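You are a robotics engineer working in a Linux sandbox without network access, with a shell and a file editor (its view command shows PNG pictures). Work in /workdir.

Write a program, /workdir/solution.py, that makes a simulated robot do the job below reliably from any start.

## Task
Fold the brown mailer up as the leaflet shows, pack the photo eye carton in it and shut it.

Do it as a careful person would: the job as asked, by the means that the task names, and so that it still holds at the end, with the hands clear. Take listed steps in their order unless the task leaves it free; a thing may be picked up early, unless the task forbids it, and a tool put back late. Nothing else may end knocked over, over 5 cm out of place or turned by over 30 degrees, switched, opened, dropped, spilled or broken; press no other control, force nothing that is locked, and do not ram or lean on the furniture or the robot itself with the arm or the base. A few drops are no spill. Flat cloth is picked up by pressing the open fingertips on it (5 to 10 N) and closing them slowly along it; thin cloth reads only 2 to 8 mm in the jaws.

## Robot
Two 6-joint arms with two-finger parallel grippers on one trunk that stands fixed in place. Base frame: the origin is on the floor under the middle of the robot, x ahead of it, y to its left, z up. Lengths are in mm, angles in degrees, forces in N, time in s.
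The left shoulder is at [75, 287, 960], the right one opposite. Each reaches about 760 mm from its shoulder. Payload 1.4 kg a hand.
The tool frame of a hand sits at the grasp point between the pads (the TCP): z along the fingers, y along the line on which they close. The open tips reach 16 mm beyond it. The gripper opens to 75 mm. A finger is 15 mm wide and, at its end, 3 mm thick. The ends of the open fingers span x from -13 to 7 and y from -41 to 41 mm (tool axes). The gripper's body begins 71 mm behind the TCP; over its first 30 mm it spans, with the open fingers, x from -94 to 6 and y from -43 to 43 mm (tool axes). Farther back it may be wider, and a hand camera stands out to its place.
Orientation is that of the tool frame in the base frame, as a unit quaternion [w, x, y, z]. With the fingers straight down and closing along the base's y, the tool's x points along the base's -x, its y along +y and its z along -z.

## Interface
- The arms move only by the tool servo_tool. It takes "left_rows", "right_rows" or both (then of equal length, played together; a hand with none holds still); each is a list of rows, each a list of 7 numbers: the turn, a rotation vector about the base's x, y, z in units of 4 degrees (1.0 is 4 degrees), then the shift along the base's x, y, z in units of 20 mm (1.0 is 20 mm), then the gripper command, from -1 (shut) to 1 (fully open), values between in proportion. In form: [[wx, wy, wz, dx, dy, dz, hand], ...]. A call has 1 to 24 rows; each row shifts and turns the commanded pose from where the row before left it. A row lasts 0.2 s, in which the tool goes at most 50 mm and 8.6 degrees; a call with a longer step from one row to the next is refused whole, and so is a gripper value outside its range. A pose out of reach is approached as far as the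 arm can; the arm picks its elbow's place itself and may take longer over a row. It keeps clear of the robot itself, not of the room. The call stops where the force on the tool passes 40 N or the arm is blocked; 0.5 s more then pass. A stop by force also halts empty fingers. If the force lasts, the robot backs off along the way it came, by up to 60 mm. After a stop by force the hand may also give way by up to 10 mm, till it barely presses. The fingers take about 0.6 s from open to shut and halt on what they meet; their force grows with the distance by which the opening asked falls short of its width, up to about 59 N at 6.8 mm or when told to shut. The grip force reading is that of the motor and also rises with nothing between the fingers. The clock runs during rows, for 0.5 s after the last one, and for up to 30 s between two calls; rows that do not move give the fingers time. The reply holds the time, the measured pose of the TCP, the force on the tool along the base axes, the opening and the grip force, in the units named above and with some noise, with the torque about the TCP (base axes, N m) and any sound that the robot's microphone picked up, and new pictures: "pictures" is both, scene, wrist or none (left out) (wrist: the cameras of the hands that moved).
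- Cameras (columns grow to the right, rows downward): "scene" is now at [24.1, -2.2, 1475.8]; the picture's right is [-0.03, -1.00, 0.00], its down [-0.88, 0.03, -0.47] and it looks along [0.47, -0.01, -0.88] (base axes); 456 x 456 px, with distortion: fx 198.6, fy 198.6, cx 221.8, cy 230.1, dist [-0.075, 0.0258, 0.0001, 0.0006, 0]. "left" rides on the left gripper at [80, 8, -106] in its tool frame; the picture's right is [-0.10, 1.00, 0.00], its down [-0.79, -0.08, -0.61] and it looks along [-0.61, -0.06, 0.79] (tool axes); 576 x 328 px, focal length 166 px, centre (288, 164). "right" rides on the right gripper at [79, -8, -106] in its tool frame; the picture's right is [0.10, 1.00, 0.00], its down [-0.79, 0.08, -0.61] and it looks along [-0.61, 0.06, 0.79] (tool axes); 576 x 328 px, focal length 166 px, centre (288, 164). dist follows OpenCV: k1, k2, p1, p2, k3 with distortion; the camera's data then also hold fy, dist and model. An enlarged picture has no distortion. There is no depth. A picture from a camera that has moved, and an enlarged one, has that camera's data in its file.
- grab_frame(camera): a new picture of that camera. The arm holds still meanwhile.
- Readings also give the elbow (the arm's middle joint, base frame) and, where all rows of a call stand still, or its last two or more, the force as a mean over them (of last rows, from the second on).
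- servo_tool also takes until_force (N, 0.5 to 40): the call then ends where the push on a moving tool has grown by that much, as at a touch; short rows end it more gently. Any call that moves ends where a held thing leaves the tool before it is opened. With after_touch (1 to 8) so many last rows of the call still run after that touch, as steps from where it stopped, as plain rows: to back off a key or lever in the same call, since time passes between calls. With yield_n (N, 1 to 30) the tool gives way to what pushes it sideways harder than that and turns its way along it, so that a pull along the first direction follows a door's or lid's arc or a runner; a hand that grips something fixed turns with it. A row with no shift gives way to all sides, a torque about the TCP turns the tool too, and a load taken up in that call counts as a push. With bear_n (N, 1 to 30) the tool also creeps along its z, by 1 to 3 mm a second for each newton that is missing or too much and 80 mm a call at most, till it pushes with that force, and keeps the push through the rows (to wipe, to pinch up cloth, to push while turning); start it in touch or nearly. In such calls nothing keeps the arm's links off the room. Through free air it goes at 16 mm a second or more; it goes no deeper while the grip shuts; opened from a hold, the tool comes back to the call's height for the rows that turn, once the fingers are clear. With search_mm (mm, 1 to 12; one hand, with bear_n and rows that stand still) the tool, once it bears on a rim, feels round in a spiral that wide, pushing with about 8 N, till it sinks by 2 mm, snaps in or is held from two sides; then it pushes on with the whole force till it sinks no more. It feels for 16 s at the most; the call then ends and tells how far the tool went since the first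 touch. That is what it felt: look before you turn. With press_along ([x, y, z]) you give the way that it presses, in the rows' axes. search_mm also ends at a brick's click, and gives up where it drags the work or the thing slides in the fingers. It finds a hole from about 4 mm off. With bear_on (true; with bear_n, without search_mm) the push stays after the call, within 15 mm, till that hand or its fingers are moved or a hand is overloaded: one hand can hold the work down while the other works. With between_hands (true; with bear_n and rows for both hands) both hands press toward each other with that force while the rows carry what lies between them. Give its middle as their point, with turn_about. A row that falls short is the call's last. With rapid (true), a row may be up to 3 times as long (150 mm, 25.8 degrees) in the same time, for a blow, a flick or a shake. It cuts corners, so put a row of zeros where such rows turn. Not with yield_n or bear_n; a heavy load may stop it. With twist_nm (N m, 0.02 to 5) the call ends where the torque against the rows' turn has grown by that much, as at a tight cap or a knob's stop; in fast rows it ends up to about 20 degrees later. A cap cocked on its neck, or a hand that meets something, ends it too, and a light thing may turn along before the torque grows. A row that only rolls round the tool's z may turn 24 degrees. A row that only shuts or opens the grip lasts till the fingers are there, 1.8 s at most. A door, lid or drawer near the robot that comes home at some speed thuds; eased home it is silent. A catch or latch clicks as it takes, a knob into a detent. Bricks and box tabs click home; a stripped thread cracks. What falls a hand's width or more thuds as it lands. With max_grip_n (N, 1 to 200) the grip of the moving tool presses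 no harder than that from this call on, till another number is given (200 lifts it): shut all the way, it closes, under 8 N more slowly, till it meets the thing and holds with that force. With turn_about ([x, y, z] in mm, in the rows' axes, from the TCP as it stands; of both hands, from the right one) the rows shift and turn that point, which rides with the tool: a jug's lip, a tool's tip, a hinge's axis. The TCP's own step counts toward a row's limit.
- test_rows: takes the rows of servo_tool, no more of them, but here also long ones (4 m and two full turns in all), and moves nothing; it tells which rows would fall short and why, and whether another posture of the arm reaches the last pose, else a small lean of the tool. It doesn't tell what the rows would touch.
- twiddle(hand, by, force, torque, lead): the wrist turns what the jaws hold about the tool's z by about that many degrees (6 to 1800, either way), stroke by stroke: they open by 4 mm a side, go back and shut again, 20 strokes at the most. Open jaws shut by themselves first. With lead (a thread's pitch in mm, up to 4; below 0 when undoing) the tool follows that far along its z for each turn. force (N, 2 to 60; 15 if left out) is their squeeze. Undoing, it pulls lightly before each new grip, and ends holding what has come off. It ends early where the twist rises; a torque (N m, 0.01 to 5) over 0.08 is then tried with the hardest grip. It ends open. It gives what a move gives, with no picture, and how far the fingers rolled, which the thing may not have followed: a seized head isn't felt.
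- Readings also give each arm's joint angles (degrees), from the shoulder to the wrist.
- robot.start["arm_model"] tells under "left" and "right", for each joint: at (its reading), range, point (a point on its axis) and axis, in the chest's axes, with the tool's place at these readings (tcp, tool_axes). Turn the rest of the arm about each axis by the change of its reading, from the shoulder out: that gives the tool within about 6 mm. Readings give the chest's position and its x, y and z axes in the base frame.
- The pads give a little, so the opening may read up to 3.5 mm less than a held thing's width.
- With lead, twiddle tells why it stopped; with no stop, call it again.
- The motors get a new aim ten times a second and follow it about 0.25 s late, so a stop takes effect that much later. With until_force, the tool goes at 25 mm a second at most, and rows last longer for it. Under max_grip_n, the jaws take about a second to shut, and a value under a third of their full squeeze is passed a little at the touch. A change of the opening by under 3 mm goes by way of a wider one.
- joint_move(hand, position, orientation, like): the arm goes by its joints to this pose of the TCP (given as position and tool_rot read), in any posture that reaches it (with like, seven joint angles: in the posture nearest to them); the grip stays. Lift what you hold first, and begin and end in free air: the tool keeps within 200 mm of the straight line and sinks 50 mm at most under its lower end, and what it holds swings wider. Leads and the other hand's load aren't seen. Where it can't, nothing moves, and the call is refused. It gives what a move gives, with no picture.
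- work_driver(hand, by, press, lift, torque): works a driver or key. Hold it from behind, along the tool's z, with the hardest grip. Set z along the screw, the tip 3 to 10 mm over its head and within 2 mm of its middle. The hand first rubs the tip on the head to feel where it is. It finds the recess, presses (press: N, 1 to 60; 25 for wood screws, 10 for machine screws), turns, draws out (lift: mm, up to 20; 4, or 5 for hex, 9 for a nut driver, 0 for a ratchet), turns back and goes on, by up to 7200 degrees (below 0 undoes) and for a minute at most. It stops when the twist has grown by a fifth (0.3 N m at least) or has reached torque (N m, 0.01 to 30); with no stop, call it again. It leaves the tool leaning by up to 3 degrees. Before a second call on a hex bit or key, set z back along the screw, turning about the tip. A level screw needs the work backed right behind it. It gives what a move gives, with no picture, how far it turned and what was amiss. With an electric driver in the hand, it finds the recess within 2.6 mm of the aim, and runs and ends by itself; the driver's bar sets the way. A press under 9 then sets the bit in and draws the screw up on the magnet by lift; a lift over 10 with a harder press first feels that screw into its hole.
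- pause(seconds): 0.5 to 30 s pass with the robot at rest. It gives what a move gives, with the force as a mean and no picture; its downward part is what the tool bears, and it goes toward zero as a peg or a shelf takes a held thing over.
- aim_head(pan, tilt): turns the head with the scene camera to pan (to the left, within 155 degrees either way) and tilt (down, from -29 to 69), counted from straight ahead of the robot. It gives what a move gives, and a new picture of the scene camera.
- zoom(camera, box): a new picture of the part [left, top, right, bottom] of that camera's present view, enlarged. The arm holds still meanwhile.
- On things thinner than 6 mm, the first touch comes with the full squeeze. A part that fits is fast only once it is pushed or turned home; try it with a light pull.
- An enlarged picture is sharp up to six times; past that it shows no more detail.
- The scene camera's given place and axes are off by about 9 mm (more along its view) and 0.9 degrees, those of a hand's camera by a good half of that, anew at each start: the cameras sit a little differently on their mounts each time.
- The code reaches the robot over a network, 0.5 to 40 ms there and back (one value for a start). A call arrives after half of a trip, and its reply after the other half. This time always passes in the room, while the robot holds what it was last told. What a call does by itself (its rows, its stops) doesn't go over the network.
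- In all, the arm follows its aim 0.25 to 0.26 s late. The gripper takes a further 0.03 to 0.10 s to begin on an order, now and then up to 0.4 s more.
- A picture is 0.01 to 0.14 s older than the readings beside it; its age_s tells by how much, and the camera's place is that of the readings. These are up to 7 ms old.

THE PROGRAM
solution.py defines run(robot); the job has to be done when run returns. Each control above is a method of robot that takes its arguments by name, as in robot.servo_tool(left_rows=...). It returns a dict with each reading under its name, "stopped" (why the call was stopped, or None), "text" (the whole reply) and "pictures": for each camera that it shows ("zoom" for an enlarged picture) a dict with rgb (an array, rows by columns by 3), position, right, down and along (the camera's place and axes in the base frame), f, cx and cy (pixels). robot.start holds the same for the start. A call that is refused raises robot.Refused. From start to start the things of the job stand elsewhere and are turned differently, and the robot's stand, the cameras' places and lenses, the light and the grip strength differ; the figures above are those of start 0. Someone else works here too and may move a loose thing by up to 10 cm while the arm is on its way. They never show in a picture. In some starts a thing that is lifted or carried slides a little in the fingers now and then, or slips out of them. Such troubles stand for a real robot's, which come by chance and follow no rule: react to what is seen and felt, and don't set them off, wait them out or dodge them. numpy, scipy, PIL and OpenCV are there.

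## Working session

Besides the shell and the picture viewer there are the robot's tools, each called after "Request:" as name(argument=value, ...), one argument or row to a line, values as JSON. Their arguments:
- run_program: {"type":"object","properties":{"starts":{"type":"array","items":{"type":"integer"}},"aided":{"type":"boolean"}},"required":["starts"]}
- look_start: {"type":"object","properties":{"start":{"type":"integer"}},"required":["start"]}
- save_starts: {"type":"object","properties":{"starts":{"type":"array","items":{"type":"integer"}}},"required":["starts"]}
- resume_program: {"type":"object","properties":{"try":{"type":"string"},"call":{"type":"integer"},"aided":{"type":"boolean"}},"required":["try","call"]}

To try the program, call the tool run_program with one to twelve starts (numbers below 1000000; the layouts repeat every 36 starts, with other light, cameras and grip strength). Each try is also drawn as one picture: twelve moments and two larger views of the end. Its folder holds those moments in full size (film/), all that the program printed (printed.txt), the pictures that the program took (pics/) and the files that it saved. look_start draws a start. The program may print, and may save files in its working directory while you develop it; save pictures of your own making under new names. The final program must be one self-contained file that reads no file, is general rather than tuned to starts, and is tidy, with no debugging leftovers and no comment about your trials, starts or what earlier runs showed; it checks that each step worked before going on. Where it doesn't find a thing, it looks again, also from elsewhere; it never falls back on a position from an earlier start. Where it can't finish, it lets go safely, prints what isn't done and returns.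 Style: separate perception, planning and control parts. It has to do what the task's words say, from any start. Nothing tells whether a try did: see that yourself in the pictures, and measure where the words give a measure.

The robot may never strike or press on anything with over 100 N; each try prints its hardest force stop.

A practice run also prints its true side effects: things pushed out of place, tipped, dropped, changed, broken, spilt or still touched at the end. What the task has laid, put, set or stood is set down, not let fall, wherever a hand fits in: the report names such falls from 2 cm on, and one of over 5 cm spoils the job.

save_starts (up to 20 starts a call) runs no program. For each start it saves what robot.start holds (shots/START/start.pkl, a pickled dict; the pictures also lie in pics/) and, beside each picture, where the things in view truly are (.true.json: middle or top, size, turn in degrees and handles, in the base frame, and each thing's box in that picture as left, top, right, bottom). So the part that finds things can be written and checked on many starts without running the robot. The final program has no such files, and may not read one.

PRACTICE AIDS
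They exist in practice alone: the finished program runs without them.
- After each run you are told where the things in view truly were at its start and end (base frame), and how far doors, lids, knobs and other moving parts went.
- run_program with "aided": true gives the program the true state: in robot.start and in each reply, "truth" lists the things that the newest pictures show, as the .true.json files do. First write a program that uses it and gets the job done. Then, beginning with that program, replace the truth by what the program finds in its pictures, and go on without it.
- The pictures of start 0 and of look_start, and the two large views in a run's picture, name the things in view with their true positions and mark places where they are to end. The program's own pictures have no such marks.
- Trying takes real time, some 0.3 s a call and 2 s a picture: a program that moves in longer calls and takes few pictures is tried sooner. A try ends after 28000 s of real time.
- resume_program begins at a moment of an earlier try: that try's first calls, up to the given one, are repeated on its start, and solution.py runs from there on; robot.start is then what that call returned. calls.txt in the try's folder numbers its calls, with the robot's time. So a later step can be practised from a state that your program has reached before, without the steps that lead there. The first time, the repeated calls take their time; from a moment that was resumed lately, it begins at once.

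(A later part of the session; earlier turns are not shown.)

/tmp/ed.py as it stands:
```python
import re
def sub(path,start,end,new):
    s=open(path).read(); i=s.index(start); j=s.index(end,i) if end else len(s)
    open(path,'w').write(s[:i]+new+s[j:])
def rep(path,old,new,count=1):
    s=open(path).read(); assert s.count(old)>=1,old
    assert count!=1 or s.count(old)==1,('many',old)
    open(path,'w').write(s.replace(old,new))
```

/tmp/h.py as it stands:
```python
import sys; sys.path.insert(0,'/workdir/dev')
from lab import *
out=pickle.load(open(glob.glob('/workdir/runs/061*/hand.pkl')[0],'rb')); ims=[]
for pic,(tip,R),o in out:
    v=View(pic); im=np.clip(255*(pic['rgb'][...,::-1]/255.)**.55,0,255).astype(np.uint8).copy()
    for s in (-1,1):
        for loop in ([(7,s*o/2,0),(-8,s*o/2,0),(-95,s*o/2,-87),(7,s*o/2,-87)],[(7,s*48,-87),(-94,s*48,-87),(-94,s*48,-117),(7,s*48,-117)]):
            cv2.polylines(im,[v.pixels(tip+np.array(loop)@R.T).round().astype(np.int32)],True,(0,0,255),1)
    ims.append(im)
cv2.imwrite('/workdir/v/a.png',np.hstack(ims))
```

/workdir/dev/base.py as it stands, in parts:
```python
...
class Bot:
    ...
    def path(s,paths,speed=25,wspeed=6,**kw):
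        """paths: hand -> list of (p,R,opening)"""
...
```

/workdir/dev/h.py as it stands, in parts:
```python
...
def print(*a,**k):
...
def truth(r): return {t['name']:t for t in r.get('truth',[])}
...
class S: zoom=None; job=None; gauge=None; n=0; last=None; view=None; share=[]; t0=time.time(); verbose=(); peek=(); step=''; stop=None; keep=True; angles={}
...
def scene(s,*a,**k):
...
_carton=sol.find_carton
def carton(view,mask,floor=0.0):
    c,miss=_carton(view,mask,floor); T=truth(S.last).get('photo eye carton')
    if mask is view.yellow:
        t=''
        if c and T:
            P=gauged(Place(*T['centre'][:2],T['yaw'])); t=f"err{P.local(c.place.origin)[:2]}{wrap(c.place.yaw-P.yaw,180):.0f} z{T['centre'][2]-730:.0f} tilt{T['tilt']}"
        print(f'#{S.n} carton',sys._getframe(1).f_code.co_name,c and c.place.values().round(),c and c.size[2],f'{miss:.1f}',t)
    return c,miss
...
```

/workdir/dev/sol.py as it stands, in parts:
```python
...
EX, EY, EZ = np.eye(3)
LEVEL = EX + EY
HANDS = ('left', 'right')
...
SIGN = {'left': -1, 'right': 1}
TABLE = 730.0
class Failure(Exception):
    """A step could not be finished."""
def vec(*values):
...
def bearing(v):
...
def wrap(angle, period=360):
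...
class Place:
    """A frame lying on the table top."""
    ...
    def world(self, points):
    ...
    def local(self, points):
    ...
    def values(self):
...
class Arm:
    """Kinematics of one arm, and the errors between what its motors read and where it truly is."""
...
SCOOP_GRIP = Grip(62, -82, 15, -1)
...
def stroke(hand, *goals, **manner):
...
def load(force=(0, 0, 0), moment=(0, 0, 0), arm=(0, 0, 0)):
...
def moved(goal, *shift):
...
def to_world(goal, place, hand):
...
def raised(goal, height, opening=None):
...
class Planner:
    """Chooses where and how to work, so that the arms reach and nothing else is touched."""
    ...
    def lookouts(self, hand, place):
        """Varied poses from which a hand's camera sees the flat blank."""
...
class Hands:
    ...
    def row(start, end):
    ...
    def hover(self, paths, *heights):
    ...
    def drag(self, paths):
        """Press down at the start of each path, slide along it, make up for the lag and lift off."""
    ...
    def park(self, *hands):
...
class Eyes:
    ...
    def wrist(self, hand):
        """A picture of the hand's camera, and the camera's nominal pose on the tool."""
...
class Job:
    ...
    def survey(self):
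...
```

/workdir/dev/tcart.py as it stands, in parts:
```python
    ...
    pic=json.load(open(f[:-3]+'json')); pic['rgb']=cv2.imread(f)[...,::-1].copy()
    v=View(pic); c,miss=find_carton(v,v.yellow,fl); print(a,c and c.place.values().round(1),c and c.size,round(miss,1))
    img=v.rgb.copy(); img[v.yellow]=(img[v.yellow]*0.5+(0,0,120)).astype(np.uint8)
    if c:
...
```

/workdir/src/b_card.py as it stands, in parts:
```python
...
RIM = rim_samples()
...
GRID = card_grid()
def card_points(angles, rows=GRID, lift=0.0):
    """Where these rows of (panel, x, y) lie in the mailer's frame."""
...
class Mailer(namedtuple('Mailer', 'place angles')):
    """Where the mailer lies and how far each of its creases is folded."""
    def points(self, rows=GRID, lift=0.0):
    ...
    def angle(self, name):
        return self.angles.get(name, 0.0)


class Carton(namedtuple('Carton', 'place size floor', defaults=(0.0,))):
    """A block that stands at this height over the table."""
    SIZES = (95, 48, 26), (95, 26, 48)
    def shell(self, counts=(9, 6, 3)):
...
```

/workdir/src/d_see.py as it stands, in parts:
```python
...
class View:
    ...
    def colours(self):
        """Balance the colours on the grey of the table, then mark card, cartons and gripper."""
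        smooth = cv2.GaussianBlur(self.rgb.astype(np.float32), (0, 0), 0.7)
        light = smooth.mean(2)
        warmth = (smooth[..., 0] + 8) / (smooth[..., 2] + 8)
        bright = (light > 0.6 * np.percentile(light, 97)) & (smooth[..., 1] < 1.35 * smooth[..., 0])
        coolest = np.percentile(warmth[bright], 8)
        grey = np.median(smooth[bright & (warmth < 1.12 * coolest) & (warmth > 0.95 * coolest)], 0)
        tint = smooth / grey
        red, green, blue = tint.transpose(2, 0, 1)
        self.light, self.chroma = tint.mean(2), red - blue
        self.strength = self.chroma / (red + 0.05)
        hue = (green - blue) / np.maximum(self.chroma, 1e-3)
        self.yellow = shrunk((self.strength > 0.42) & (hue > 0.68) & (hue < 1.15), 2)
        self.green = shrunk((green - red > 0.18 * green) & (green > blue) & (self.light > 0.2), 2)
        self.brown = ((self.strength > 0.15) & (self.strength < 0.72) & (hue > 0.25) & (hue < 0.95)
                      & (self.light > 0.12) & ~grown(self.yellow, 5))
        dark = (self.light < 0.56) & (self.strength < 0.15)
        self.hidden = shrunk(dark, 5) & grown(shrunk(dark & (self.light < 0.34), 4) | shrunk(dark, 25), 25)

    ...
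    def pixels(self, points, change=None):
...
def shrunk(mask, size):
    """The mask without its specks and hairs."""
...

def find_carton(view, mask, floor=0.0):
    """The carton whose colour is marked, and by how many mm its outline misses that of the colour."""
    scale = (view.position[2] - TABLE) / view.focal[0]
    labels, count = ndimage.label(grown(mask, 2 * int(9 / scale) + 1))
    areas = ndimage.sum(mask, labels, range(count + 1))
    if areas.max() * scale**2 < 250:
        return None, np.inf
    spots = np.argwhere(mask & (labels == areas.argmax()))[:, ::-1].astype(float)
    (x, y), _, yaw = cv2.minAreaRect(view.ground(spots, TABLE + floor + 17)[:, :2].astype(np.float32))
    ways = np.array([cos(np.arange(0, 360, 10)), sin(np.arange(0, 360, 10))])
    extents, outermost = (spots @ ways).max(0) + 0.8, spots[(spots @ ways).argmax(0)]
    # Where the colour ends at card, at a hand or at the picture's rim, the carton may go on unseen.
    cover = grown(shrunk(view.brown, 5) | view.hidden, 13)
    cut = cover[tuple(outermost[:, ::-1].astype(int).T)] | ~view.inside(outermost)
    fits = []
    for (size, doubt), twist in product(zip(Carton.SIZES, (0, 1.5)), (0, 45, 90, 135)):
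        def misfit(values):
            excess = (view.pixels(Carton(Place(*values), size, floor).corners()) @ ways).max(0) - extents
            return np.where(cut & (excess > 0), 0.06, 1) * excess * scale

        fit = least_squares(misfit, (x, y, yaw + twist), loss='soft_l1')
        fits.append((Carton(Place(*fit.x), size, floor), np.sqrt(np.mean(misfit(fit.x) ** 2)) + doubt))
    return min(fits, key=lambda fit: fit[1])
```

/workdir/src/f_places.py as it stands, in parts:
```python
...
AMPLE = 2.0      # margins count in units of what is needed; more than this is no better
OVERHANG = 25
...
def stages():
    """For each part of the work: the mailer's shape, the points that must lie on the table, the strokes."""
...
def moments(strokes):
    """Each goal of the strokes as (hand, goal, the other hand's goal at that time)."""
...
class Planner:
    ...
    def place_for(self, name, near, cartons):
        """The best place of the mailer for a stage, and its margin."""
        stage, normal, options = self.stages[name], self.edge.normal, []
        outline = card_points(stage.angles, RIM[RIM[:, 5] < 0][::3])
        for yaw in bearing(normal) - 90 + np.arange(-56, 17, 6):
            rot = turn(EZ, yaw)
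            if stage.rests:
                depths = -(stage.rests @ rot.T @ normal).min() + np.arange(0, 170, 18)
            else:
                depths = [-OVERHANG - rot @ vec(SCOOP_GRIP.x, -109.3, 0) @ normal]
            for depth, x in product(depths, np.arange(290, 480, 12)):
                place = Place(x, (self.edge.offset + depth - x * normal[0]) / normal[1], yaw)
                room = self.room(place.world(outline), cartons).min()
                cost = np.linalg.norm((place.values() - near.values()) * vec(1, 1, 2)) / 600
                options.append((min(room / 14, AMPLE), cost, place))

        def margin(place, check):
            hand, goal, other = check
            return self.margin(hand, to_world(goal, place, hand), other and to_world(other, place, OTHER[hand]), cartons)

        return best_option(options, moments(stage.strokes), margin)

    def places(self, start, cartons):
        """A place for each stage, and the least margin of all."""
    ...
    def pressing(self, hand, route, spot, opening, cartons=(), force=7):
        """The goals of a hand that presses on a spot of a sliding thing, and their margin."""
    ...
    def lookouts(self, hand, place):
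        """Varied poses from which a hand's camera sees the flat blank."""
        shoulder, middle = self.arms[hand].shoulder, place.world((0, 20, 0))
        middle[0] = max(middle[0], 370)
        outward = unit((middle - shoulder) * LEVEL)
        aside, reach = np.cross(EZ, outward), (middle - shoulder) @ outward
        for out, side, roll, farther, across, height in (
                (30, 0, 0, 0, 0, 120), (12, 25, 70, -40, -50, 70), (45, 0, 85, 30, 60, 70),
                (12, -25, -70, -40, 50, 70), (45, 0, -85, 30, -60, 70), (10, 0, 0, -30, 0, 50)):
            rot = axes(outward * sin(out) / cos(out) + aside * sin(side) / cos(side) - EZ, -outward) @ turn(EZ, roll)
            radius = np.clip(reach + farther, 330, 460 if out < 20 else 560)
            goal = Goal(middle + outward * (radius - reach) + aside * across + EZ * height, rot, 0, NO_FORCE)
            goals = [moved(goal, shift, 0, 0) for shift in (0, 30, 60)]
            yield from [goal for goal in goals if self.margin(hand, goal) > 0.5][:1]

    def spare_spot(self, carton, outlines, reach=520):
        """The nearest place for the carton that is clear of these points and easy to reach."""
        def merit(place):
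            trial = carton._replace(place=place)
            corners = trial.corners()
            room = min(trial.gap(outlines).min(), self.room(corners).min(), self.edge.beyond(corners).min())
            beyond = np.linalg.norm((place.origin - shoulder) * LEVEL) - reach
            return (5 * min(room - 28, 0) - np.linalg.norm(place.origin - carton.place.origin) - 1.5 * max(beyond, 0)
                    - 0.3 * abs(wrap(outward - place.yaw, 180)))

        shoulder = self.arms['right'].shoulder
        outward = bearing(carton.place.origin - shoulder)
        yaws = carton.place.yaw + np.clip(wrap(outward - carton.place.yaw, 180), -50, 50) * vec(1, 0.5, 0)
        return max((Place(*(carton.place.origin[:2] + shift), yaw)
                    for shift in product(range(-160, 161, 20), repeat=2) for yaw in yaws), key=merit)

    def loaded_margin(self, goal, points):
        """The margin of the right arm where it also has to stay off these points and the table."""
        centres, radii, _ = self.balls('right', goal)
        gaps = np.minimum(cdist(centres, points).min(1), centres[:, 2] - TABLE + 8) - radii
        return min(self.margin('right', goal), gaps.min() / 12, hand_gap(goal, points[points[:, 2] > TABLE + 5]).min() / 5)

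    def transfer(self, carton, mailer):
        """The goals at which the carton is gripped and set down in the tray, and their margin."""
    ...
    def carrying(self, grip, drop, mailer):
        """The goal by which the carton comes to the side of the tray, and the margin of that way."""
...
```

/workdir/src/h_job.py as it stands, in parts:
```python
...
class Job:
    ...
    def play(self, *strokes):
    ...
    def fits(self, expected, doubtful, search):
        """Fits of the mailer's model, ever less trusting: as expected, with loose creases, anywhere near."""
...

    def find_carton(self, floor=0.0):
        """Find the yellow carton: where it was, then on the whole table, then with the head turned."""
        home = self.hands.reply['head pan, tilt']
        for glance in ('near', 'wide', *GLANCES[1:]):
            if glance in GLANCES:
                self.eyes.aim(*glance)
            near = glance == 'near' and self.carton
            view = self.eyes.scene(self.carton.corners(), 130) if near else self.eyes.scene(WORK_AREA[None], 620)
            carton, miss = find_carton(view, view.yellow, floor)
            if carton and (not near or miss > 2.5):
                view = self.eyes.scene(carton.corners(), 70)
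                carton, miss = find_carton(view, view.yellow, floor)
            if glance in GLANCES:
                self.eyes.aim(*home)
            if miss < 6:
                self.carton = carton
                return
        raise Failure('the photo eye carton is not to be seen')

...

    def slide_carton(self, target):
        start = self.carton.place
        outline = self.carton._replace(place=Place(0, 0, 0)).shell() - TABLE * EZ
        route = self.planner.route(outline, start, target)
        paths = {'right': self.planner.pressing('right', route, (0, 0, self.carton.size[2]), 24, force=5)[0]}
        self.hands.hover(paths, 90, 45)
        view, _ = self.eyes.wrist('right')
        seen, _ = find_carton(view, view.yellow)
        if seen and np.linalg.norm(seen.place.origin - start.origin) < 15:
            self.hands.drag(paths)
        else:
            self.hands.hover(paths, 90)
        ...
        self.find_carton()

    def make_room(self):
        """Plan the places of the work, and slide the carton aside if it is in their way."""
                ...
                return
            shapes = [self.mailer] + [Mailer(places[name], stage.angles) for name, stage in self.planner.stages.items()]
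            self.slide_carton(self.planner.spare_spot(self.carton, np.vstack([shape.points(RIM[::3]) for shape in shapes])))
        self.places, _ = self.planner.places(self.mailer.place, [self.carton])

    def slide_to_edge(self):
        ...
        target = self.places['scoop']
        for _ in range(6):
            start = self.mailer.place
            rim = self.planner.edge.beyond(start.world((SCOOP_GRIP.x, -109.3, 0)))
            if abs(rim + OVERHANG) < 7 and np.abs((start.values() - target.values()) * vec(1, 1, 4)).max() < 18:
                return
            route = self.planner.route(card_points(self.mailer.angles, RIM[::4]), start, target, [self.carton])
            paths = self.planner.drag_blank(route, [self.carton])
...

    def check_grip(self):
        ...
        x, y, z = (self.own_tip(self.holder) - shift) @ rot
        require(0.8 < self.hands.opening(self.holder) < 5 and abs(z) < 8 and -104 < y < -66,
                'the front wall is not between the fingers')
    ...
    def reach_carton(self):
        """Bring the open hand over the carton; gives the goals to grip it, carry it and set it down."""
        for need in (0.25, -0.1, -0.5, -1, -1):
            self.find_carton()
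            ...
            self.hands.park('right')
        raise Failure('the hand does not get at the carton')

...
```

View /workdir/v/a.png

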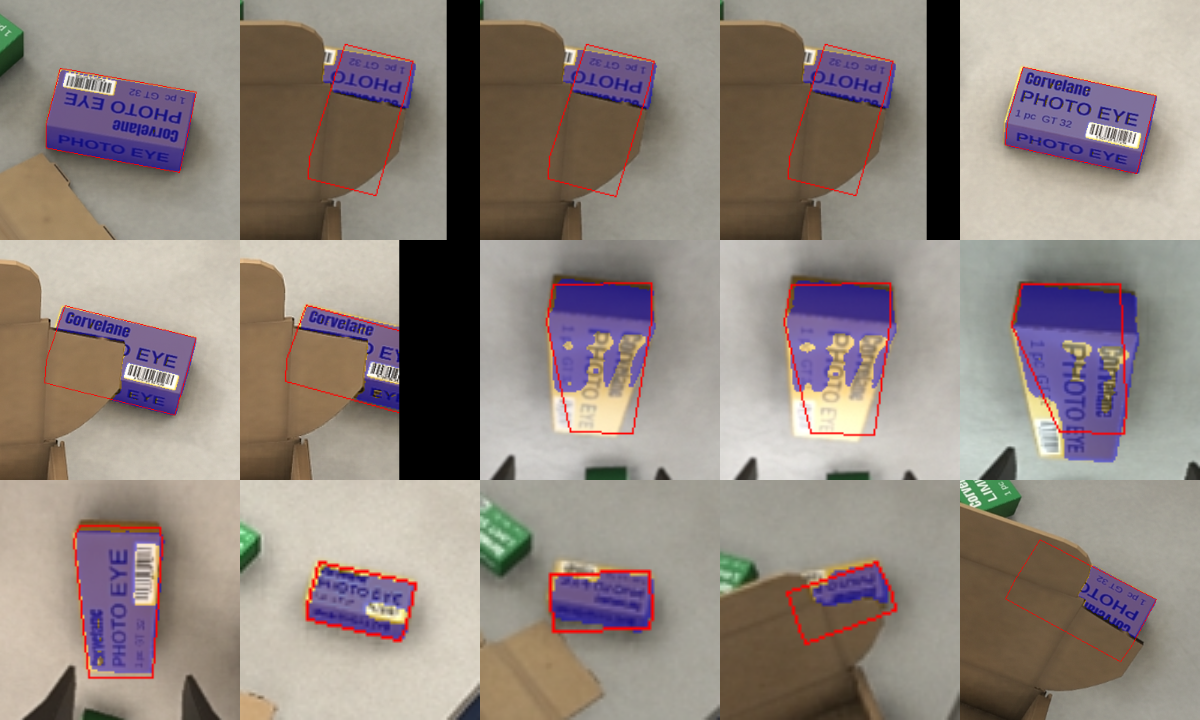

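```bash
cd /workdir; cat src/c_arm.py | sed -n '1,110p'; cat dev/tspare.py dev/tpack.py; nproc
```

```text
# ---------------------------------------------------------------------------- model: the arms
# An arm's pose is that of its tip: the point midway between the ends of its fingers.

TIP = vec(0, 0, 16)
NO_FORCE = np.zeros(6)
Sighting = namedtuple('Sighting', 'joints lead mount position rot weight')


class Arm:
    """Kinematics of one arm, and the errors between what its motors read and where it truly is."""
    LOW = vec(-148, -88, 2, -88, 2, -118)
    HIGH = vec(173, 118, 175, 88, 178, 118)
    LINKS = np.array([[20, 0, 0], [0, 0, 264], [-60, 0, 245], [0, 0, 74], [0, 0, 0], [44, 0, 182.3]])
    CENTRES = np.array([[0, 0, 0], [0, 0, 132], [-54, 0, 122], [0, 0, 55], [0, 0, 35], [0, 0, 90]])
    MASSES = vec(0.15, 1.47, 0.98, 0.47, 0.4, 0.8)
    STIFFNESS = vec(80, 80, 80, 10, 10, 10)            # N m per radian
    FRICTION = vec(0.37, 0.47, 0.4, 0.62, 0.65, 0.62)  # lead of the command that starts an unloaded joint
    BINDING = vec(0.086, 0.086, 0.086, 0.38, 0.38, 0.38)  # and its growth for each N m of load
    SAG = vec(0, 0.039, 0.084, 0.254, 0.579, 0)        # degrees per N m of weight
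    PLAY = vec(0.175, 0.071, 0.031, 0.05, 0.104, 0.062)
    # Balls that cover the arm: link, middle in the link's frame, radius.
    BALLS = np.array([
        (1, 0, 0, 130, 45), (1, 0, 0, 200, 45), (2, 0, 0, 0, 60), (2, -55, 0, 40, 52), (2, -60, 0, 100, 42),
        (2, -60, 0, 150, 40), (2, -60, 0, 200, 38), (2, -60, 0, 245, 38), (3, -42, 0, 28, 34), (3, -45, 0, 74, 33),
        (3, -72, 0, 74, 37), (4, 0, 0, -12, 35), (4, 0, 0, 25, 32), (4, 0, 0, 55, 33),
        *[(5, x, y, 95, 26) for x in (-30, 0, 30) for y in (-27, 27)], (5, 12, 0, 130, 32), (5, 36, 0, 160, 16),
        (5, 55, 0, 45, 12), (5, 90, 0, 50, 12), (5, 126, 0, 55, 24)])
    # Unknown at the start: joint offsets, camera shift and turn, shoulder shift and turn.
    USUAL = vec(*[0] * 16, -0.75, 0)
    SPREAD = vec(0.5, 0.5, 0.5, 2.5, 2, 1.5, 4, 4, 4, 0.5, 0.5, 0.5, 16, 14, 8, 0.3, 0.4, 1)

    def __init__(self, hand, shoulder):
        self.sign, self.shoulder = SIGN[hand], np.asarray(shoulder, float)
        self.errors, self.sightings = self.USUAL.copy(), []

    def links(self, q):
        """Each joint's point and axis and each link's orientation, then the tip."""
        s, point, rot = self.sign, self.shoulder, np.eye(3)
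        points, spins, rots = [], [], []
        for axis, angle, link in zip((s * EZ, EY, EY, EY, s * EX, s * EZ), q - vec(0, 0, 0, 0, 90, 0),
                                     self.LINKS):
            points.append(point)
            spins.append(rot @ axis)
            rot = rot @ turn(axis, angle)
            rots.append(rot)
            point = point + rot @ link
        return np.array(points), np.array(spins), np.array(rots), point

    def forward(self, q):
        _, _, rots, tip = self.links(q)
        return tip, rots[-1]

    def spheres(self, q):
        points, _, rots, _ = self.links(q)
        link = self.BALLS[:, 0]
        return points[link] + np.einsum('kij,kj->ki', rots[link], self.BALLS[:, 1:4]), self.BALLS[:, 4]

    def inverse(self, tip, rot):
        """Joint angles for a pose, and how far they are from the nearest limit."""
        wrist = tip - rot @ self.LINKS[5] - self.shoulder
        heading = bearing(wrist)
        r = turn(EZ, -heading) @ rot
        pitch = (bearing((r[2, 2], r[0, 2])) + 60) % 360 - 60
        out, up = np.hypot(*wrist[:2]) - 20 - 74 * sin(pitch), wrist[2] - 74 * cos(pitch)
        upper, lower, span = 264, np.hypot(60, 245), np.hypot(out, up)
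        bend = np.degrees(np.arccos(np.clip((span**2 - upper**2 - lower**2) / (2 * upper * lower), -1, 1)))
        shoulder = bearing((up, out)) - bearing((upper + lower * cos(bend), lower * sin(bend)))
        elbow = bend + bearing((245, 60))
        q = vec(self.sign * heading, shoulder, elbow, pitch - shoulder - elbow,
                90 - self.sign * np.degrees(np.arcsin(np.clip(r[1, 2], -1, 1))),
                self.sign * bearing((r[1, 1], r[1, 0])))
        return q, min((q - self.LOW).min(), (self.HIGH - q).min(), 0.7 * (upper + lower - span))

    def weight(self, q):
        """The torque of the arm's weight about each joint."""
        points, spins, rots, _ = self.links(q)
        centres = points + np.einsum('kij,kj->ki', rots, self.CENTRES)
        mass = np.cumsum(self.MASSES[::-1])[::-1, None]
        moment = np.cumsum((self.MASSES[:, None] * centres)[::-1], 0)[::-1] - mass * points
        return (np.cross(moment, -0.00981 * EZ) * spins).sum(1)

    def sag(self, q):
        return self.SAG * self.weight(q)

    def levers(self, q):
        """The tip's shift for a radian of each joint."""
        points, spins, _, tip = self.links(q)
        return np.cross(spins, tip - points)

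    def torques(self, q, load):
        """The joint torques in N m at which the tip gives out this force and this moment in N mm."""
        points, spins, _, tip = self.links(q)
        return (np.cross(spins, tip - points) @ load[:3] + spins @ load[3:]) / 1000

    def give(self, q, load):
        """The lead of the command over the joints that makes the tip give out this load."""
        return np.degrees(self.torques(q, load) / self.STIFFNESS)

    def friction(self, q, load=NO_FORCE):
        return self.FRICTION + self.BINDING * np.abs(self.weight(q) - self.torques(q, load))

    def bearable(self, q, load):
        """The load, scaled down till the lead that it takes does not count as a blocked arm."""
        if np.linalg.norm(load[:3]) < 12:
            return load
        (tip0, rot0), (tip1, rot1) = self.forward(q), self.forward(q + self.give(q, load))
        return load * min(1, 88 / np.linalg.norm(tip1 - tip0), 13 / np.linalg.norm(to_rotvec(rot1 @ rot0.T)))

from h import *
for run in ('117_start12','117_start16'):
    j,_,A=pickle.load(open(f'/workdir/runs/{run}/state50.pkl','rb'))
    P=j.planner
    places,b=P.places(j.mailer.place,[])
    shapes = [j.mailer] + [Mailer(places[name], stage.angles) for name, stage in P.stages.items()]
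    out=np.vstack([shape.points(RIM[::3]) for shape in shapes])
    t=P.spare_spot(j.carton,out)
    print(run,j.carton.place.values(),t.values(),'gap',j.carton.gap(out).min(),j.carton._replace(place=t).gap(out).min(),'edge',P.edge.beyond(j.carton.corners()).min(),P.others[0].place.values(), [round(j.carton.gap(s.points(RIM[::3])).min()) for s in shapes])
    outline = j.carton._replace(place=Place(0, 0, 0)).shell() - TABLE * EZ
    route = P.route(outline, j.carton.place, t)
    g,m=P.pressing('right', route, (0, 0, 26), 24, force=5); print(m,g[0].tip,g[-1].tip,g[0].rot[:,2],g[0].force)
import sys,pickle,time
sys.path.insert(0,'/workdir/dev')
from sol import *
np.set_printoptions(precision=0,suppress=True,linewidth=200)
D=pickle.load(open('/workdir/data/survey.pkl','rb'))
arms={h:Arm(h,(60,-300*SIGN[h],960)) for h in HANDS}
for k in range(18):
    m,e,l,y,g=D[k]; t=time.time()
    P=Planner(arms,e,l,[g] if g else [])
    tg,mg=P.place_for('lid',Place(374,123,-95),[y])
    M=Mailer(tg,{**P.stages['lid'].angles,'back':86})
    grip,drop,m1=P.transfer(y,M); via,m2=P.carrying(grip,drop,M); A=arms['right']
    card=M.points()
    w=[to_world(x,tg,'right') for x in way_into_tray(to_own(drop,tg,'right'))]
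    m3=min(P.loaded_margin(partway(w[0],w[1],s),card) for s in np.linspace(0,1,9))
    print(k,tg.values(),f'e{e.beyond(tg.origin):.0f} {mg:.1f} c',tg.local(y.place.origin)[:2],f'{m1:.1f} {m2:.1f} {m3:.1f}',tg.local(drop.tip)[:2],-100*drop.rot[:,2]@tg.rot,round(drop.rot[:,0]@tg.rot[:,0]),'via',tg.local(via.tip)[:2],f'e{e.beyond(via.tip):.0f},{e.beyond(w[0].tip):.0f}','j6',vec(*[A.readings(x.tip,x.rot)[0][5] for x in (grip,drop)]),f'{time.time()-t:.1f}s')
2
```

```bash
cd /workdir; sed -n '/crease_walls/,/raise_back/p' runs/117_start7/log.txt | cut -c1-170; echo; sed -n '1,60p' runs/117_start15/log.txt | cut -c1-170; sed -n '/lock_side_r/,/pack/p' runs/117_start8/log.txt | cut -c1-170
```

```text
== #50 crease_walls t80
#51 look pinch_front 0.99 err[0.1 0.6]-0.0 mv[ 0. -1.]0 
#53 look slide_to_edge 0.97 err[-0.1  0.6]-0.0 mv[ 0. -1.]0 
#61 look slide_to_edge 0.98 err[0.3 0.5]0.0 mv[-6.  8.]-2 
#73 look calibrate 0.98 err[0.1 0.5]0.0 mv[-0. -1.]-0 
#85 look calibrate 0.98 err[0.2 0.5]0.0 mv[-0. -0.]-0 
#99 look pinch_front 0.82 err[-0.3  2. ]-0.2 mv[-5. 13.]4 F49/50
#103 look bring 0.82 err[-0.9  1.6]-0.1 mv[-2. -5.]3 F51/53
#116 look crease_walls 0.58 0.75 err[0. 1.]0.1 mv[1. 3.]1 F55/67 B30/30
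Trouble in the step "crease the front and back walls": the front wall is not between the fingers.
#123 look attempt 0.55 0.91 err[0.  0.6]0.1 mv[-1.  6.]1 
#124 look pinch_front 0.90 err[0.1 0.6]0.1 mv[-0. -1.]-0 
#126 look slide_to_edge 0.82 err[0.1 0.6]0.3 mv[-0. -1.]-0 
#134 look slide_to_edge 0.93 err[0.4 1.2]0.4 mv[-1. -2.]-3 
#149 look pinch_front 0.83 err[0.1 1.2]-0.1 mv[-2.  4.]2 F53/53
#153 look bring 0.79 err[-1.2  2.7]-0.8 mv[ 1. -6.]2 F51/54
#167 look crease_walls 0.67 err[-0.9  2.4]-0.7 mv[2. 1.]2 F66/67 B33/32
== #167 raise_back t319

== #0 survey t0
#5 carton find_carton [ 674. -111.   36.] 26 2.1 err[6.7 0.8]-1 z13 tilt0
#6 carton find_carton [ 678. -108.   37.] 26 0.7 err[2.1 0.2]-0 z13 tilt0
== #6 calibrate t14
#28 look calibrate 0.97 err[0.  0.7]-0.0 mv[0. 0.]0 
   #39 ! right hand out of reach, approached as far as the arm can: row 1 (row 1: the arm would meet the robot's body; 
Trouble in the step "learn where the hands are": the arm was stopped: it came too near to the robot.
#44 look attempt 0.97 err[-0.   0.7]-0.0 mv[-0. -1.]0 
#66 look calibrate 0.97 err[-0.   0.6]0.0 mv[ 0. -1.]0 
#88 look calibrate 0.97 err[0.1 0.6]-0.0 mv[ 0. -1.]-0 
== #88 make_room t120
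places d241 1 sc(374,89,-47) wa(386,66,-53) le(410,38,-53) ri(374,175,-89) li(386,103,-89) 0.8
== #88 crease_walls t165
#89 look pinch_front 0.96 err[0.  0.6]-0.0 mv[-0. -1.]0 
#91 look slide_to_edge 0.93 err[-0.1  0.6]-0.1 mv[ 0. -1.]0 
#99 look slide_to_edge 0.90 err[-0.   0.9]-0.1 mv[-19.   1.]-7 
#101 look slide_to_edge 0.93 err[0.  0.6]-0.2 mv[ 0. -1.]0 
#109 look slide_to_edge 0.98 err[0.3 0.4]-0.1 mv[ 2. -8.]-3 
#111 look slide_to_edge 0.93 err[0.  0.5]-0.1 mv[ 0. -0.]0 
#119 look slide_to_edge 0.98 err[0.3 0.7]0.1 mv[ 1. -7.]-3 
#121 look slide_to_edge 0.93 err[0.1 0.7]-0.2 mv[-0. -1.]0 
#129 look slide_to_edge 0.98 err[-0.2  0.4]0.0 mv[-0. -7.]-3 
#131 look slide_to_edge 0.93 err[-0.3  0.5]-0.1 mv[ 0. -0.]0 
#139 look slide_to_edge 0.98 err[0.1 0.2]-0.3 mv[-1. -6.]-3 
#141 look slide_to_edge 0.92 err[-0.1  0.5]-0.1 mv[ 0. -0.]0 
#149 look slide_to_edge 0.96 err[0.3 0.5]-0.1 mv[-1. -7.]-3 
Trouble in the step "crease the front and back walls": the blank does not slide to the edge.
#151 look attempt 0.96 err[0.3 0.5]-0.1 mv[-0. -1.]0 
#152 look pinch_front 0.95 err[0.3 0.5]-0.1 mv[-0. -0.]0 
#154 look slide_to_edge 0.91 err[0.1 0.8]-0.1 mv[-0. -1.]0 
#162 look slide_to_edge 0.96 err[-0.2  0.4]0.0 mv[-2. -7.]-3 
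#164 look slide_to_edge 0.94 err[-0.1  0.3]-0.1 mv[ 0. -0.]0 
#172 look slide_to_edge 0.98 err[0.1 0.9]0.1 mv[ 4. -8.]-3 
#174 look slide_to_edge 0.94 err[-0.2  0.6]-0.2 mv[ 0. -0.]0 
#182 look slide_to_edge 0.95 err[0.2 0.4]-0.2 mv[ 0. -6.]-3 
#184 look slide_to_edge 0.92 err[-0.1  0.5]-0.2 mv[ 0. -0.]0 
#192 look slide_to_edge 0.96 err[0.1 0.4]-0.2 mv[ 0. -6.]-3 
#194 look slide_to_edge 0.95 err[-0.2  0.4]-0.2 mv[ 0. -0.]0 
#202 look slide_to_edge 0.98 err[0.  0.3]-0.2 mv[ 0. -6.]-3 
#204 look slide_to_edge 0.92 err[-0.1  0.5]-0.2 mv[ 0. -0.]0 
#212 look slide_to_edge 0.96 err[0.3 0.8]-0.0 mv[-0. -7.]-3 
Trouble in the step "crease the front and back walls": the blank does not slide to the edge.
#214 look attempt 0.95 err[0.2 0.8]-0.0 mv[-0. -1.]0 
#215 look pinch_front 0.96 err[0.2 0.7]-0.0 mv[-0. -1.]0 
#217 look slide_to_edge 0.93 err[-0.1  0.5]-0.2 mv[ 0. -0.]0 
#225 look slide_to_edge 0.97 err[0.2 0.8]-0.0 mv[-0. -7.]-3 
#227 look slide_to_edge 0.93 err[-0.1  0.6]-0.2 mv[ 0. -1.]0 
#235 look slide_to_edge 0.96 err[0.1 0.7]-0.1 mv[-0. -7.]-3 
#237 look slide_to_edge 0.91 err[-0.1  0.7]-0.3 mv[ 0. -1.]0 
#245 look slide_to_edge 0.95 err[0.  0.7]-0.1 mv[-0. -7.]-3 
#247 look slide_to_edge 0.92 err[-0.   0.8]-0.2 mv[ 0. -1.]0 
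#255 look slide_to_edge 0.98 err[-0.   0.7]-0.1 mv[-0. -7.]-3 
#257 look slide_to_edge 0.95 err[-0.2  0.7]-0.2 mv[ 0. -1.]0 
#265 look slide_to_edge 0.98 err[-0.1  0.7]-0.1 mv[-0. -7.]-3 
#267 look slide_to_edge 0.92 err[-0.   0.6]-0.1 mv[ 0. -1.]0 
#275 look slide_to_edge 0.97 err[-0.1  0.7]-0.0 mv[-0. -7.]-3 
Trouble in the step "crease the front and back walls": the blank does not slide to the edge.
GAVE UP crease the front and back walls Lo=-0 Lt=0 Li=-0 F=0 B=0 lid=-0 flap=-0 Lw=0 LF=0 LB=0 Ro=-0 Rt=1 Ri=0 Rw=0 RF=0 RB=0
track []
calls 275 real 406s cpu 59s sim 440s
== #246 lock_side_r t489
#249 look lock_side 0.72 err[-1.   1.2]-0.3 mv[-4. -6.]2 Ro18/?
#279 look lock_side 0.71 err[-0.8  1.3]-0.1 mv[ 0. -2.]-0 B88/88 RF81/? RB81/? Ro51/51 Ri62/20
Trouble in the step "lock the side wall on the right": the tabs have not clicked home.
#285 look attempt 0.69 err[-0.7  1.4]-0.4 mv[ 1. -1.]0 
#286 look pinch_front 0.70 err[-0.6  1.4]-0.4 mv[ 1. -1.]0 
#293 look pinch_front 0.75 err[-0.8  1.6]-0.1 mv[ 1. -2.]0 F90/90 Ri62/20
   #300 ! heard: click, click
#303 look lock_side 0.73 err[-0.7  1.5]-0.1 mv[-2. -1.]1 B87/87 RF89/90 RB90/? Ro89/?
== #303 pack t624
```

```bash
cd /workdir; cat > /tmp/e.py <<'E'
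import sys; sys.path.insert(0,'/workdir/dev')
from ed import *
p='src/d_see.py'
rep(p,'def find_carton(view, mask, floor=0.0):','def find_carton(view, mask, floor=0.0, last=None):')
rep(p,'''    fits = []
    for (size, doubt), twist in product(zip(Carton.SIZES, (0, 1.5)), (0, 45, 90, 135)):
        def misfit(values):
            excess = (view.pixels(Carton(Place(*values), size, floor).corners()) @ ways).max(0) - extents
            return np.where(cut & (excess > 0), 0.06, 1) * excess * scale

        fit = least_squares(misfit, (x, y, yaw + twist), loss='soft_l1')
        fits.append((Carton(Place(*fit.x), size, floor), np.sqrt(np.mean(misfit(fit.x) ** 2)) + doubt))
''','''    fits = []
    for (size, doubt), twist in product(zip(Carton.SIZES, (0, 2)), (0, 45, 90, 135)):
        def misfit(values):
            excess = (view.pixels(Carton(Place(*values), size, floor).corners()) @ ways).max(0) - extents
            return np.where(cut & (excess > 0), 0.06, 1) * excess * scale

        fit = least_squares(misfit, (x, y, yaw + twist), loss='soft_l1')
        turned = abs(wrap(fit.x[2] - last.place.yaw, 180)) / 45 if last else 0
        fits.append((Carton(Place(*fit.x), size, floor), np.sqrt(np.mean(misfit(fit.x) ** 2)) + doubt + turned))
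''')
rep(p,'''        self.yellow = shrunk((self.strength > 0.42) & (hue > 0.68) & (hue < 1.15), 2)
''','''        self.yellow = shrunk((self.strength > 0.42) & (hue > 0.68) & (hue < 1.15), 2)
        pale = shrunk((self.strength > 0.2) & (hue > 0.75) & (hue < 1.3) & (self.light > 0.8), 2)
        self.glaring_yellow = ndimage.binary_propagation(self.yellow, mask=self.yellow | pale)
''')
p='src/b_card.py'
rep(p,'''        return self.angles.get(name, 0.0)
''','''        return self.angles.get(name, 0.0)

    def gap(self, points):
        return cdist(points, self.points(GRID[::2])).min(1)
''')
p='src/f_places.py'
rep(p,"outline = card_points(stage.angles, RIM[RIM[:, 5] < 0][::3])","outline = card_points(stage.angles, np.vstack([RIM[RIM[:, 5] < 0][::3, :3], GRID[::11]]))")
rep(p,"options.append((min(room / 14, AMPLE), cost, place))","options.append((min((room - 4) / 14, AMPLE), cost, place))")
rep(p,"goals = [moved(goal, shift, 0, 0) for shift in (0, 30, 60)]","goals = [moved(goal, shift, 0, 0) for shift in (0, 25, 50, 75)]")
rep(p,"if self.margin(hand, goal) > 0.5][:1]","if self.margin(hand, goal) > 0.9][:1]")
sub(p,'    def spare_spot(','    def loaded_margin(','''    def workroom(self, places):
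        """Balls, as rows of (x, y, z, radius), that fill what the mailer and the hands take up near the table."""
        rows = []
        for name, place in places.items():
            stage = self.stages[name]
            rows += [(*point, 20) for point in Mailer(place, stage.angles).points(GRID[::7])]
            for hand, goal, _ in moments(stage.strokes):
                rows += list(np.column_stack(self.balls(hand, to_world(goal, place, hand))[:2]))
        return np.array([row for row in rows if row[2] - row[3] < TABLE + 50])

    def spare_spot(self, carton, mailer, workroom=(), reach=560):
        """The nearest place for the carton that is clear of the mailer and of the work, and easy to reach."""
        def merit(place):
            trial = carton._replace(place=place)
            corners = trial.corners()
            room = min((trial.gap(balls[:, :3]) - balls[:, 3]).min() + 15, self.room(corners).min(),
                       1.5 * self.edge.beyond(corners).min() - 15)
            beyond = np.linalg.norm((place.origin - shoulder) * LEVEL) - reach
            return (20 * min(room - 30, 0) - np.linalg.norm(place.origin - carton.place.origin) - 3 * max(beyond, 0)
                    - 0.3 * abs(wrap(outward - place.yaw, 180)))

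        balls = np.array([*workroom, *[(*point, 20) for point in mailer.points(GRID[::7])]])
        shoulder = self.arms['right'].shoulder
        outward = bearing(carton.place.origin - shoulder)
        yaws = carton.place.yaw + np.clip(wrap(outward - carton.place.yaw, 180), -50, 50) * vec(1, 0.5, 0)
        return max((Place(*(carton.place.origin[:2] + shift), yaw)
                    for shift in product(range(-200, 201, 20), repeat=2) for yaw in yaws), key=merit)

''')
p='src/h_job.py'
rep(p,'''            carton, miss = find_carton(view, view.yellow, floor)
            if carton and (not near or miss > 2.5):
                view = self.eyes.scene(carton.corners(), 70)
                carton, miss = find_carton(view, view.yellow, floor)
''','''            carton, miss = find_carton(view, view.yellow, last=self.carton)
            if carton and (not near or miss > 2.5):
                view = self.eyes.scene(carton.corners(), 70)
                carton, miss = find_carton(view, view.yellow, last=self.carton)
''')
rep(p,'def find_carton(self, floor=0.0):','def find_carton(self):')
sub(p,'    def slide_carton(','    def make_room(','''    def carton_offset(self):
        """Where the hand's camera sees the carton, from where it is thought to be; None if it has gone."""
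        view, _ = self.eyes.wrist('right')
        seen, miss = find_carton(view, view.glaring_yellow, last=self.carton)
        if miss < 15 and abs(wrap(seen.place.yaw - self.carton.place.yaw, 180)) < 14:
            offset = self.carton.place.local(seen.place.origin)
            if (np.abs(offset) < (26, 13, 1)).all():
                return self.carton.place.rot @ (offset * vec(0.4, 1, 0))
        return None

    def slide_carton(self, target):
        outline = self.carton._replace(place=Place(0, 0, 0)).shell() - TABLE * EZ
        route = self.planner.route(outline, self.carton.place, target, [self.mailer])
        paths = {'right': self.planner.pressing('right', route, (0, 0, self.carton.size[2]), 24, [self.mailer], 5)[0]}
        self.hands.hover(paths, 90, 45)
        if self.carton_offset() is None:
            self.hands.hover(paths, 90)
        else:
            self.hands.drag(paths)
            self.carton = self.carton._replace(place=target)
        self.hands.park('right')
        self.find_carton()

''')
rep(p,'''            shapes = [self.mailer] + [Mailer(places[name], stage.angles) for name, stage in self.planner.stages.items()]
            self.slide_carton(self.planner.spare_spot(self.carton, np.vstack([shape.points(RIM[::3]) for shape in shapes])))
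''','''            self.slide_carton(self.planner.spare_spot(self.carton, self.mailer, self.planner.workroom(places)))
''')
rep(p,'''        for _ in range(6):
            start = self.mailer.place
            rim = self.planner.edge.beyond(start.world((SCOOP_GRIP.x, -109.3, 0)))
            if abs(rim + OVERHANG) < 7 and np.abs((start.values() - target.values()) * vec(1, 1, 4)).max() < 18:
                return
''','''        for slack in (0, 0, 1, 2, 3, 4):
            start = self.mailer.place
            overhang = -self.planner.edge.beyond(start.world((SCOOP_GRIP.x, -109.3, 0)))
            miss = np.abs((start.values() - target.values()) * vec(1, 1, 4)).max()
            if -7 - slack < overhang - OVERHANG < 11 + 2 * slack and miss < 18 + 4 * slack:
                return
''')
rep(p,"abs(z) < 8 and -104 < y < -66","abs(z) < 12 and -104 < y < -66")
sub(p,'''        for need in (0.25, -0.1''','''        raise Failure('the hand does not get at the carton')''','''        for need in (0.55, 0.25, -0.1, -0.5, -1, -1):
            self.find_carton()
            grip, drop, margin = self.planner.transfer(self.carton, self.mailer)
            via, room = self.planner.carrying(grip, drop, self.mailer)
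            if min(margin, room) < need:
                self.slide_carton(self.planner.spare_spot(self.carton, self.mailer, self.planner.elbow_room(self.mailer), 500))
                continue
            self.hands.play([stroke('right', raised(grip, 60), speed=30, spin=8, settle=3)])
            offset = self.carton_offset()
            if offset is not None:
                return moved(grip, *offset), via, drop
            self.hands.park('right')
''')
rep(p,"self.planner.spare_spot(self.carton, self.mailer, self.planner.elbow_room(self.mailer), 500)","self.planner.spare_spot(self.carton, self.mailer, reach=500, clear=60)")
p='src/f_places.py'
rep(p,"def spare_spot(self, carton, mailer, workroom=(), reach=560):","def spare_spot(self, carton, mailer, workroom=(), reach=560, clear=20):")
rep(p,"[(*point, 20) for point in mailer.points(GRID[::7])]])","[(*point, clear) for point in mailer.points(GRID[::7])]])")
rep('dev/h.py','''def carton(view,mask,floor=0.0):
    c,miss=_carton(view,mask,floor); T=truth(S.last).get('photo eye carton')
    if mask is view.yellow:''','''def carton(view,mask,floor=0.0,last=None):
    c,miss=_carton(view,mask,floor,last); T=truth(S.last).get('photo eye carton')
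    if mask is not view.green:''')
E
python3 /tmp/e.py; python3 build.py
python3 - <<'E'
import re
s=open('/workdir/dev/tcart.py').read()
s=s.replace("c,miss=find_carton(v,v.yellow,fl)","Y=v.glaring_yellow if 'zoom' not in f else v.yellow; c,miss=sol.find_carton.__globals__['_carton'](v,Y,fl,Carton(Place(0,0,YAW[r]),None) if r in YAW else None)").replace("imgs=[]","imgs=[]; YAW={'117_start7':78,'117_start12':70,'117_start1':33,'117_start17':58}").replace("img[v.yellow]=(img[v.yellow]","img[Y]=(img[Y]")
open('/workdir/dev/tcart.py','w').write(s)
E
python3 dev/tcart.py 117_start7:380 117_start7:390 117_start7:387 117_start12:381 117_start1:358 117_start17:385 117_start12:386 117_start12:062 117_start16:062 117_start17:393 117_start17:414
```

```text
2298 lines
117_start7:380 [549.5 -70.   94.4] (95, 48, 26) 4.1
117_start7:390 [548.5 -62.5  89.2] (95, 48, 26) 2.8
117_start7:387 [560.5 -66.2  77.7] (95, 48, 26) 1.6
117_start12:381 [ 546.4 -142.4  248.5] (95, 48, 26) 0.7
117_start1:358 [ 654.8 -145.1   43.3] (95, 48, 26) 6.9
117_start17:385 [ 678.3 -120.9   70.5] (95, 48, 26) 5.8
117_start12:386 [ 532.8 -116.6   71. ] (95, 48, 26) 2.0
117_start12:062 [ 529.7 -117.8   72. ] (95, 48, 26) 0.9
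117_start16:062 [ 530.7 -140.2  139.7] (95, 48, 26) 1.7
117_start17:393 [ 659.1 -132.5   65.8] (95, 48, 26) 2.4
117_start17:414 [ 642.6 -128.2  239.7] (95, 48, 26) 1.9
```

```bash
cd /workdir; cat > dev/troom.py <<'E'
import sys,pickle,time
sys.path.insert(0,'/workdir/dev')
from sol import *
np.set_printoptions(precision=0,suppress=True,linewidth=200)
D=pickle.load(open('/workdir/data/survey.pkl','rb'))
arms={h:Arm(h,(60,-300*SIGN[h],960)) for h in HANDS}
for k in map(int,sys.argv[1:]):
    m,e,l,y,g=D[k]; t=time.time()
    P=Planner(arms,e,l,[g] if g else [])
    s=f'{k} d{e.offset:.0f} look{[len(list(P.lookouts(h,m.place))) for h in HANDS]} c{y.place.values()}'
    for it in range(2):
        pl,mg=P.places(m.place,[y]); s+=f' m{mg:.2f}'
        if mg>0.75: break
        p0,m0=P.places(m.place,[]); s+=f'/{m0:.2f}'
        if m0<mg+0.2: break
        tg=P.spare_spot(y,m,P.workroom(p0))
        route=P.route(y._replace(place=Place(0,0,0)).shell()-TABLE*EZ,y.place,tg,[m])
        _,pm=P.pressing('right',route,(0,0,26),24,[m],5)
        rm=min(P.room(y._replace(place=r).shell(),[m]).min() for r in route)
        y=y._replace(place=tg); s+=f' ->{tg.values()} e{e.beyond(y.corners()).min():.0f} press{pm:.1f} room{rm:.0f}'
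    M=Mailer(pl['lid'],{**P.stages['lid'].angles,'back':86})
    grip,drop,m1=P.transfer(y,M); via,m2=P.carrying(grip,drop,M)
    s+=f' pack {m1:.2f} {m2:.2f}'
    if min(m1,m2)<0.55:
        tg=P.spare_spot(y,M,reach=500,clear=60); route=P.route(y._replace(place=Place(0,0,0)).shell()-TABLE*EZ,y.place,tg,[M])
        _,pm=P.pressing('right',route,(0,0,26),24,[M],5); y=y._replace(place=tg)
        grip,drop,m1=P.transfer(y,M); via,m2=P.carrying(grip,drop,M)
        s+=f' ->{tg.values()} press{pm:.1f} {m1:.2f} {m2:.2f}'
    print(s,f'{time.time()-t:.0f}s',flush=True)
E
(python3 dev/troom.py 12 0 1 2 3 4 5 6 7 > /tmp/a.txt 2>&1 & python3 dev/troom.py 16 8 9 10 11 13 14 15 17 > /tmp/b.txt 2>&1; wait); cat /tmp/a.txt /tmp/b.txt
```

```text
12 d150 look[6, 6] c[ 544. -134.   71.] m0.50/1.02 ->[ 584. -154.   46.] e105 press2.0 room59 m1.02 pack 0.48 1.50 ->[ 544. -174.   16.] press2.0 0.68 1.44 41s
0 d146 look[6, 6] c[ 556. -113.   79.] m0.97 pack 0.44 1.50 ->[ 536. -133.   29.] press2.0 0.63 1.50 13s
1 d241 look[6, 6] c[ 647. -161.   32.] m0.76 pack 0.64 1.50 17s
2 d155 look[6, 6] c[ 544. -202.  112.] m1.08 pack 0.78 1.50 13s
3 d101 look[6, 6] c[ 604. -201.   88.] m1.06 pack -0.23 1.50 ->[ 544. -201.   38.] press2.0 0.68 1.43 14s
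4 d242 look[6, 6] c[ 656. -115.   37.] m0.82 pack 0.35 1.50 ->[536. -75.  17.] press1.6 0.80 1.50 13s
5 d203 look[6, 6] c[ 582. -106.   32.] m0.60/1.05 ->[ 602. -186.   32.] e35 press2.0 room67 m1.05 pack 0.45 1.49 ->[ 542. -126.   12.] press2.0 0.63 1.50 36s
6 d259 look[6, 6] c[645. -66.  63.] m0.34/0.34 pack 0.41 1.50 ->[545. -46.  22.] press1.2 0.80 1.50 35s
7 d196 look[6, 6] c[562. -64.  78.] m0.94 pack 0.61 1.50 13s
16 d198 look[6, 6] c[ 527. -137.  140.] m-0.27/0.99 ->[ 607. -177.  190.] e39 press2.0 room40 m0.99 pack 0.54 1.50 ->[ 547. -117.  193.] press2.0 0.63 1.50 43s
8 d111 look[6, 6] c[ 586. -181.    7.] m1.13 pack 0.45 1.50 ->[ 546. -181.   13.] press2.0 0.68 1.44 16s
9 d112 look[6, 6] c[ 564. -155.   36.] m0.53/1.61 ->[ 604. -255.   26.] e87 press2.0 room18 m1.61 pack 0.48 1.50 ->[ 564. -255.    5.] press2.0 0.63 1.50 48s
10 d137 look[6, 6] c[ 521. -163.   28.] m0.36/1.35 ->[ 601. -203.   16.] e86 press2.0 room55 m1.35 pack 0.50 1.50 ->[ 541. -203.   10.] press2.0 0.68 1.43 38s
11 d91 look[6, 6] c[ 515. -275.  168.] m0.53/1.06 ->[ 575. -315.  183.] e47 press2.0 room20 m1.06 pack 0.63 1.50 41s
13 d238 look[6, 6] c[547. -69.  51.] m-0.39/0.92 ->[ 647. -189.   25.] e39 press2.0 room62 m0.92 pack 0.64 1.50 40s
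14 d153 look[6, 6] c[ 551. -171.  118.] m0.95 pack 0.78 1.50 9s
15 d242 look[6, 6] c[ 676. -108.   36.] m0.78 pack 0.05 1.50 ->[536. -68.  17.] press0.4 0.80 1.50 13s
17 d254 look[6, 6] c[ 649. -138.   58.] m0.62/0.62 pack 0.35 1.50 ->[549. -58.  15.] press2.0 0.80 1.50 26s
```

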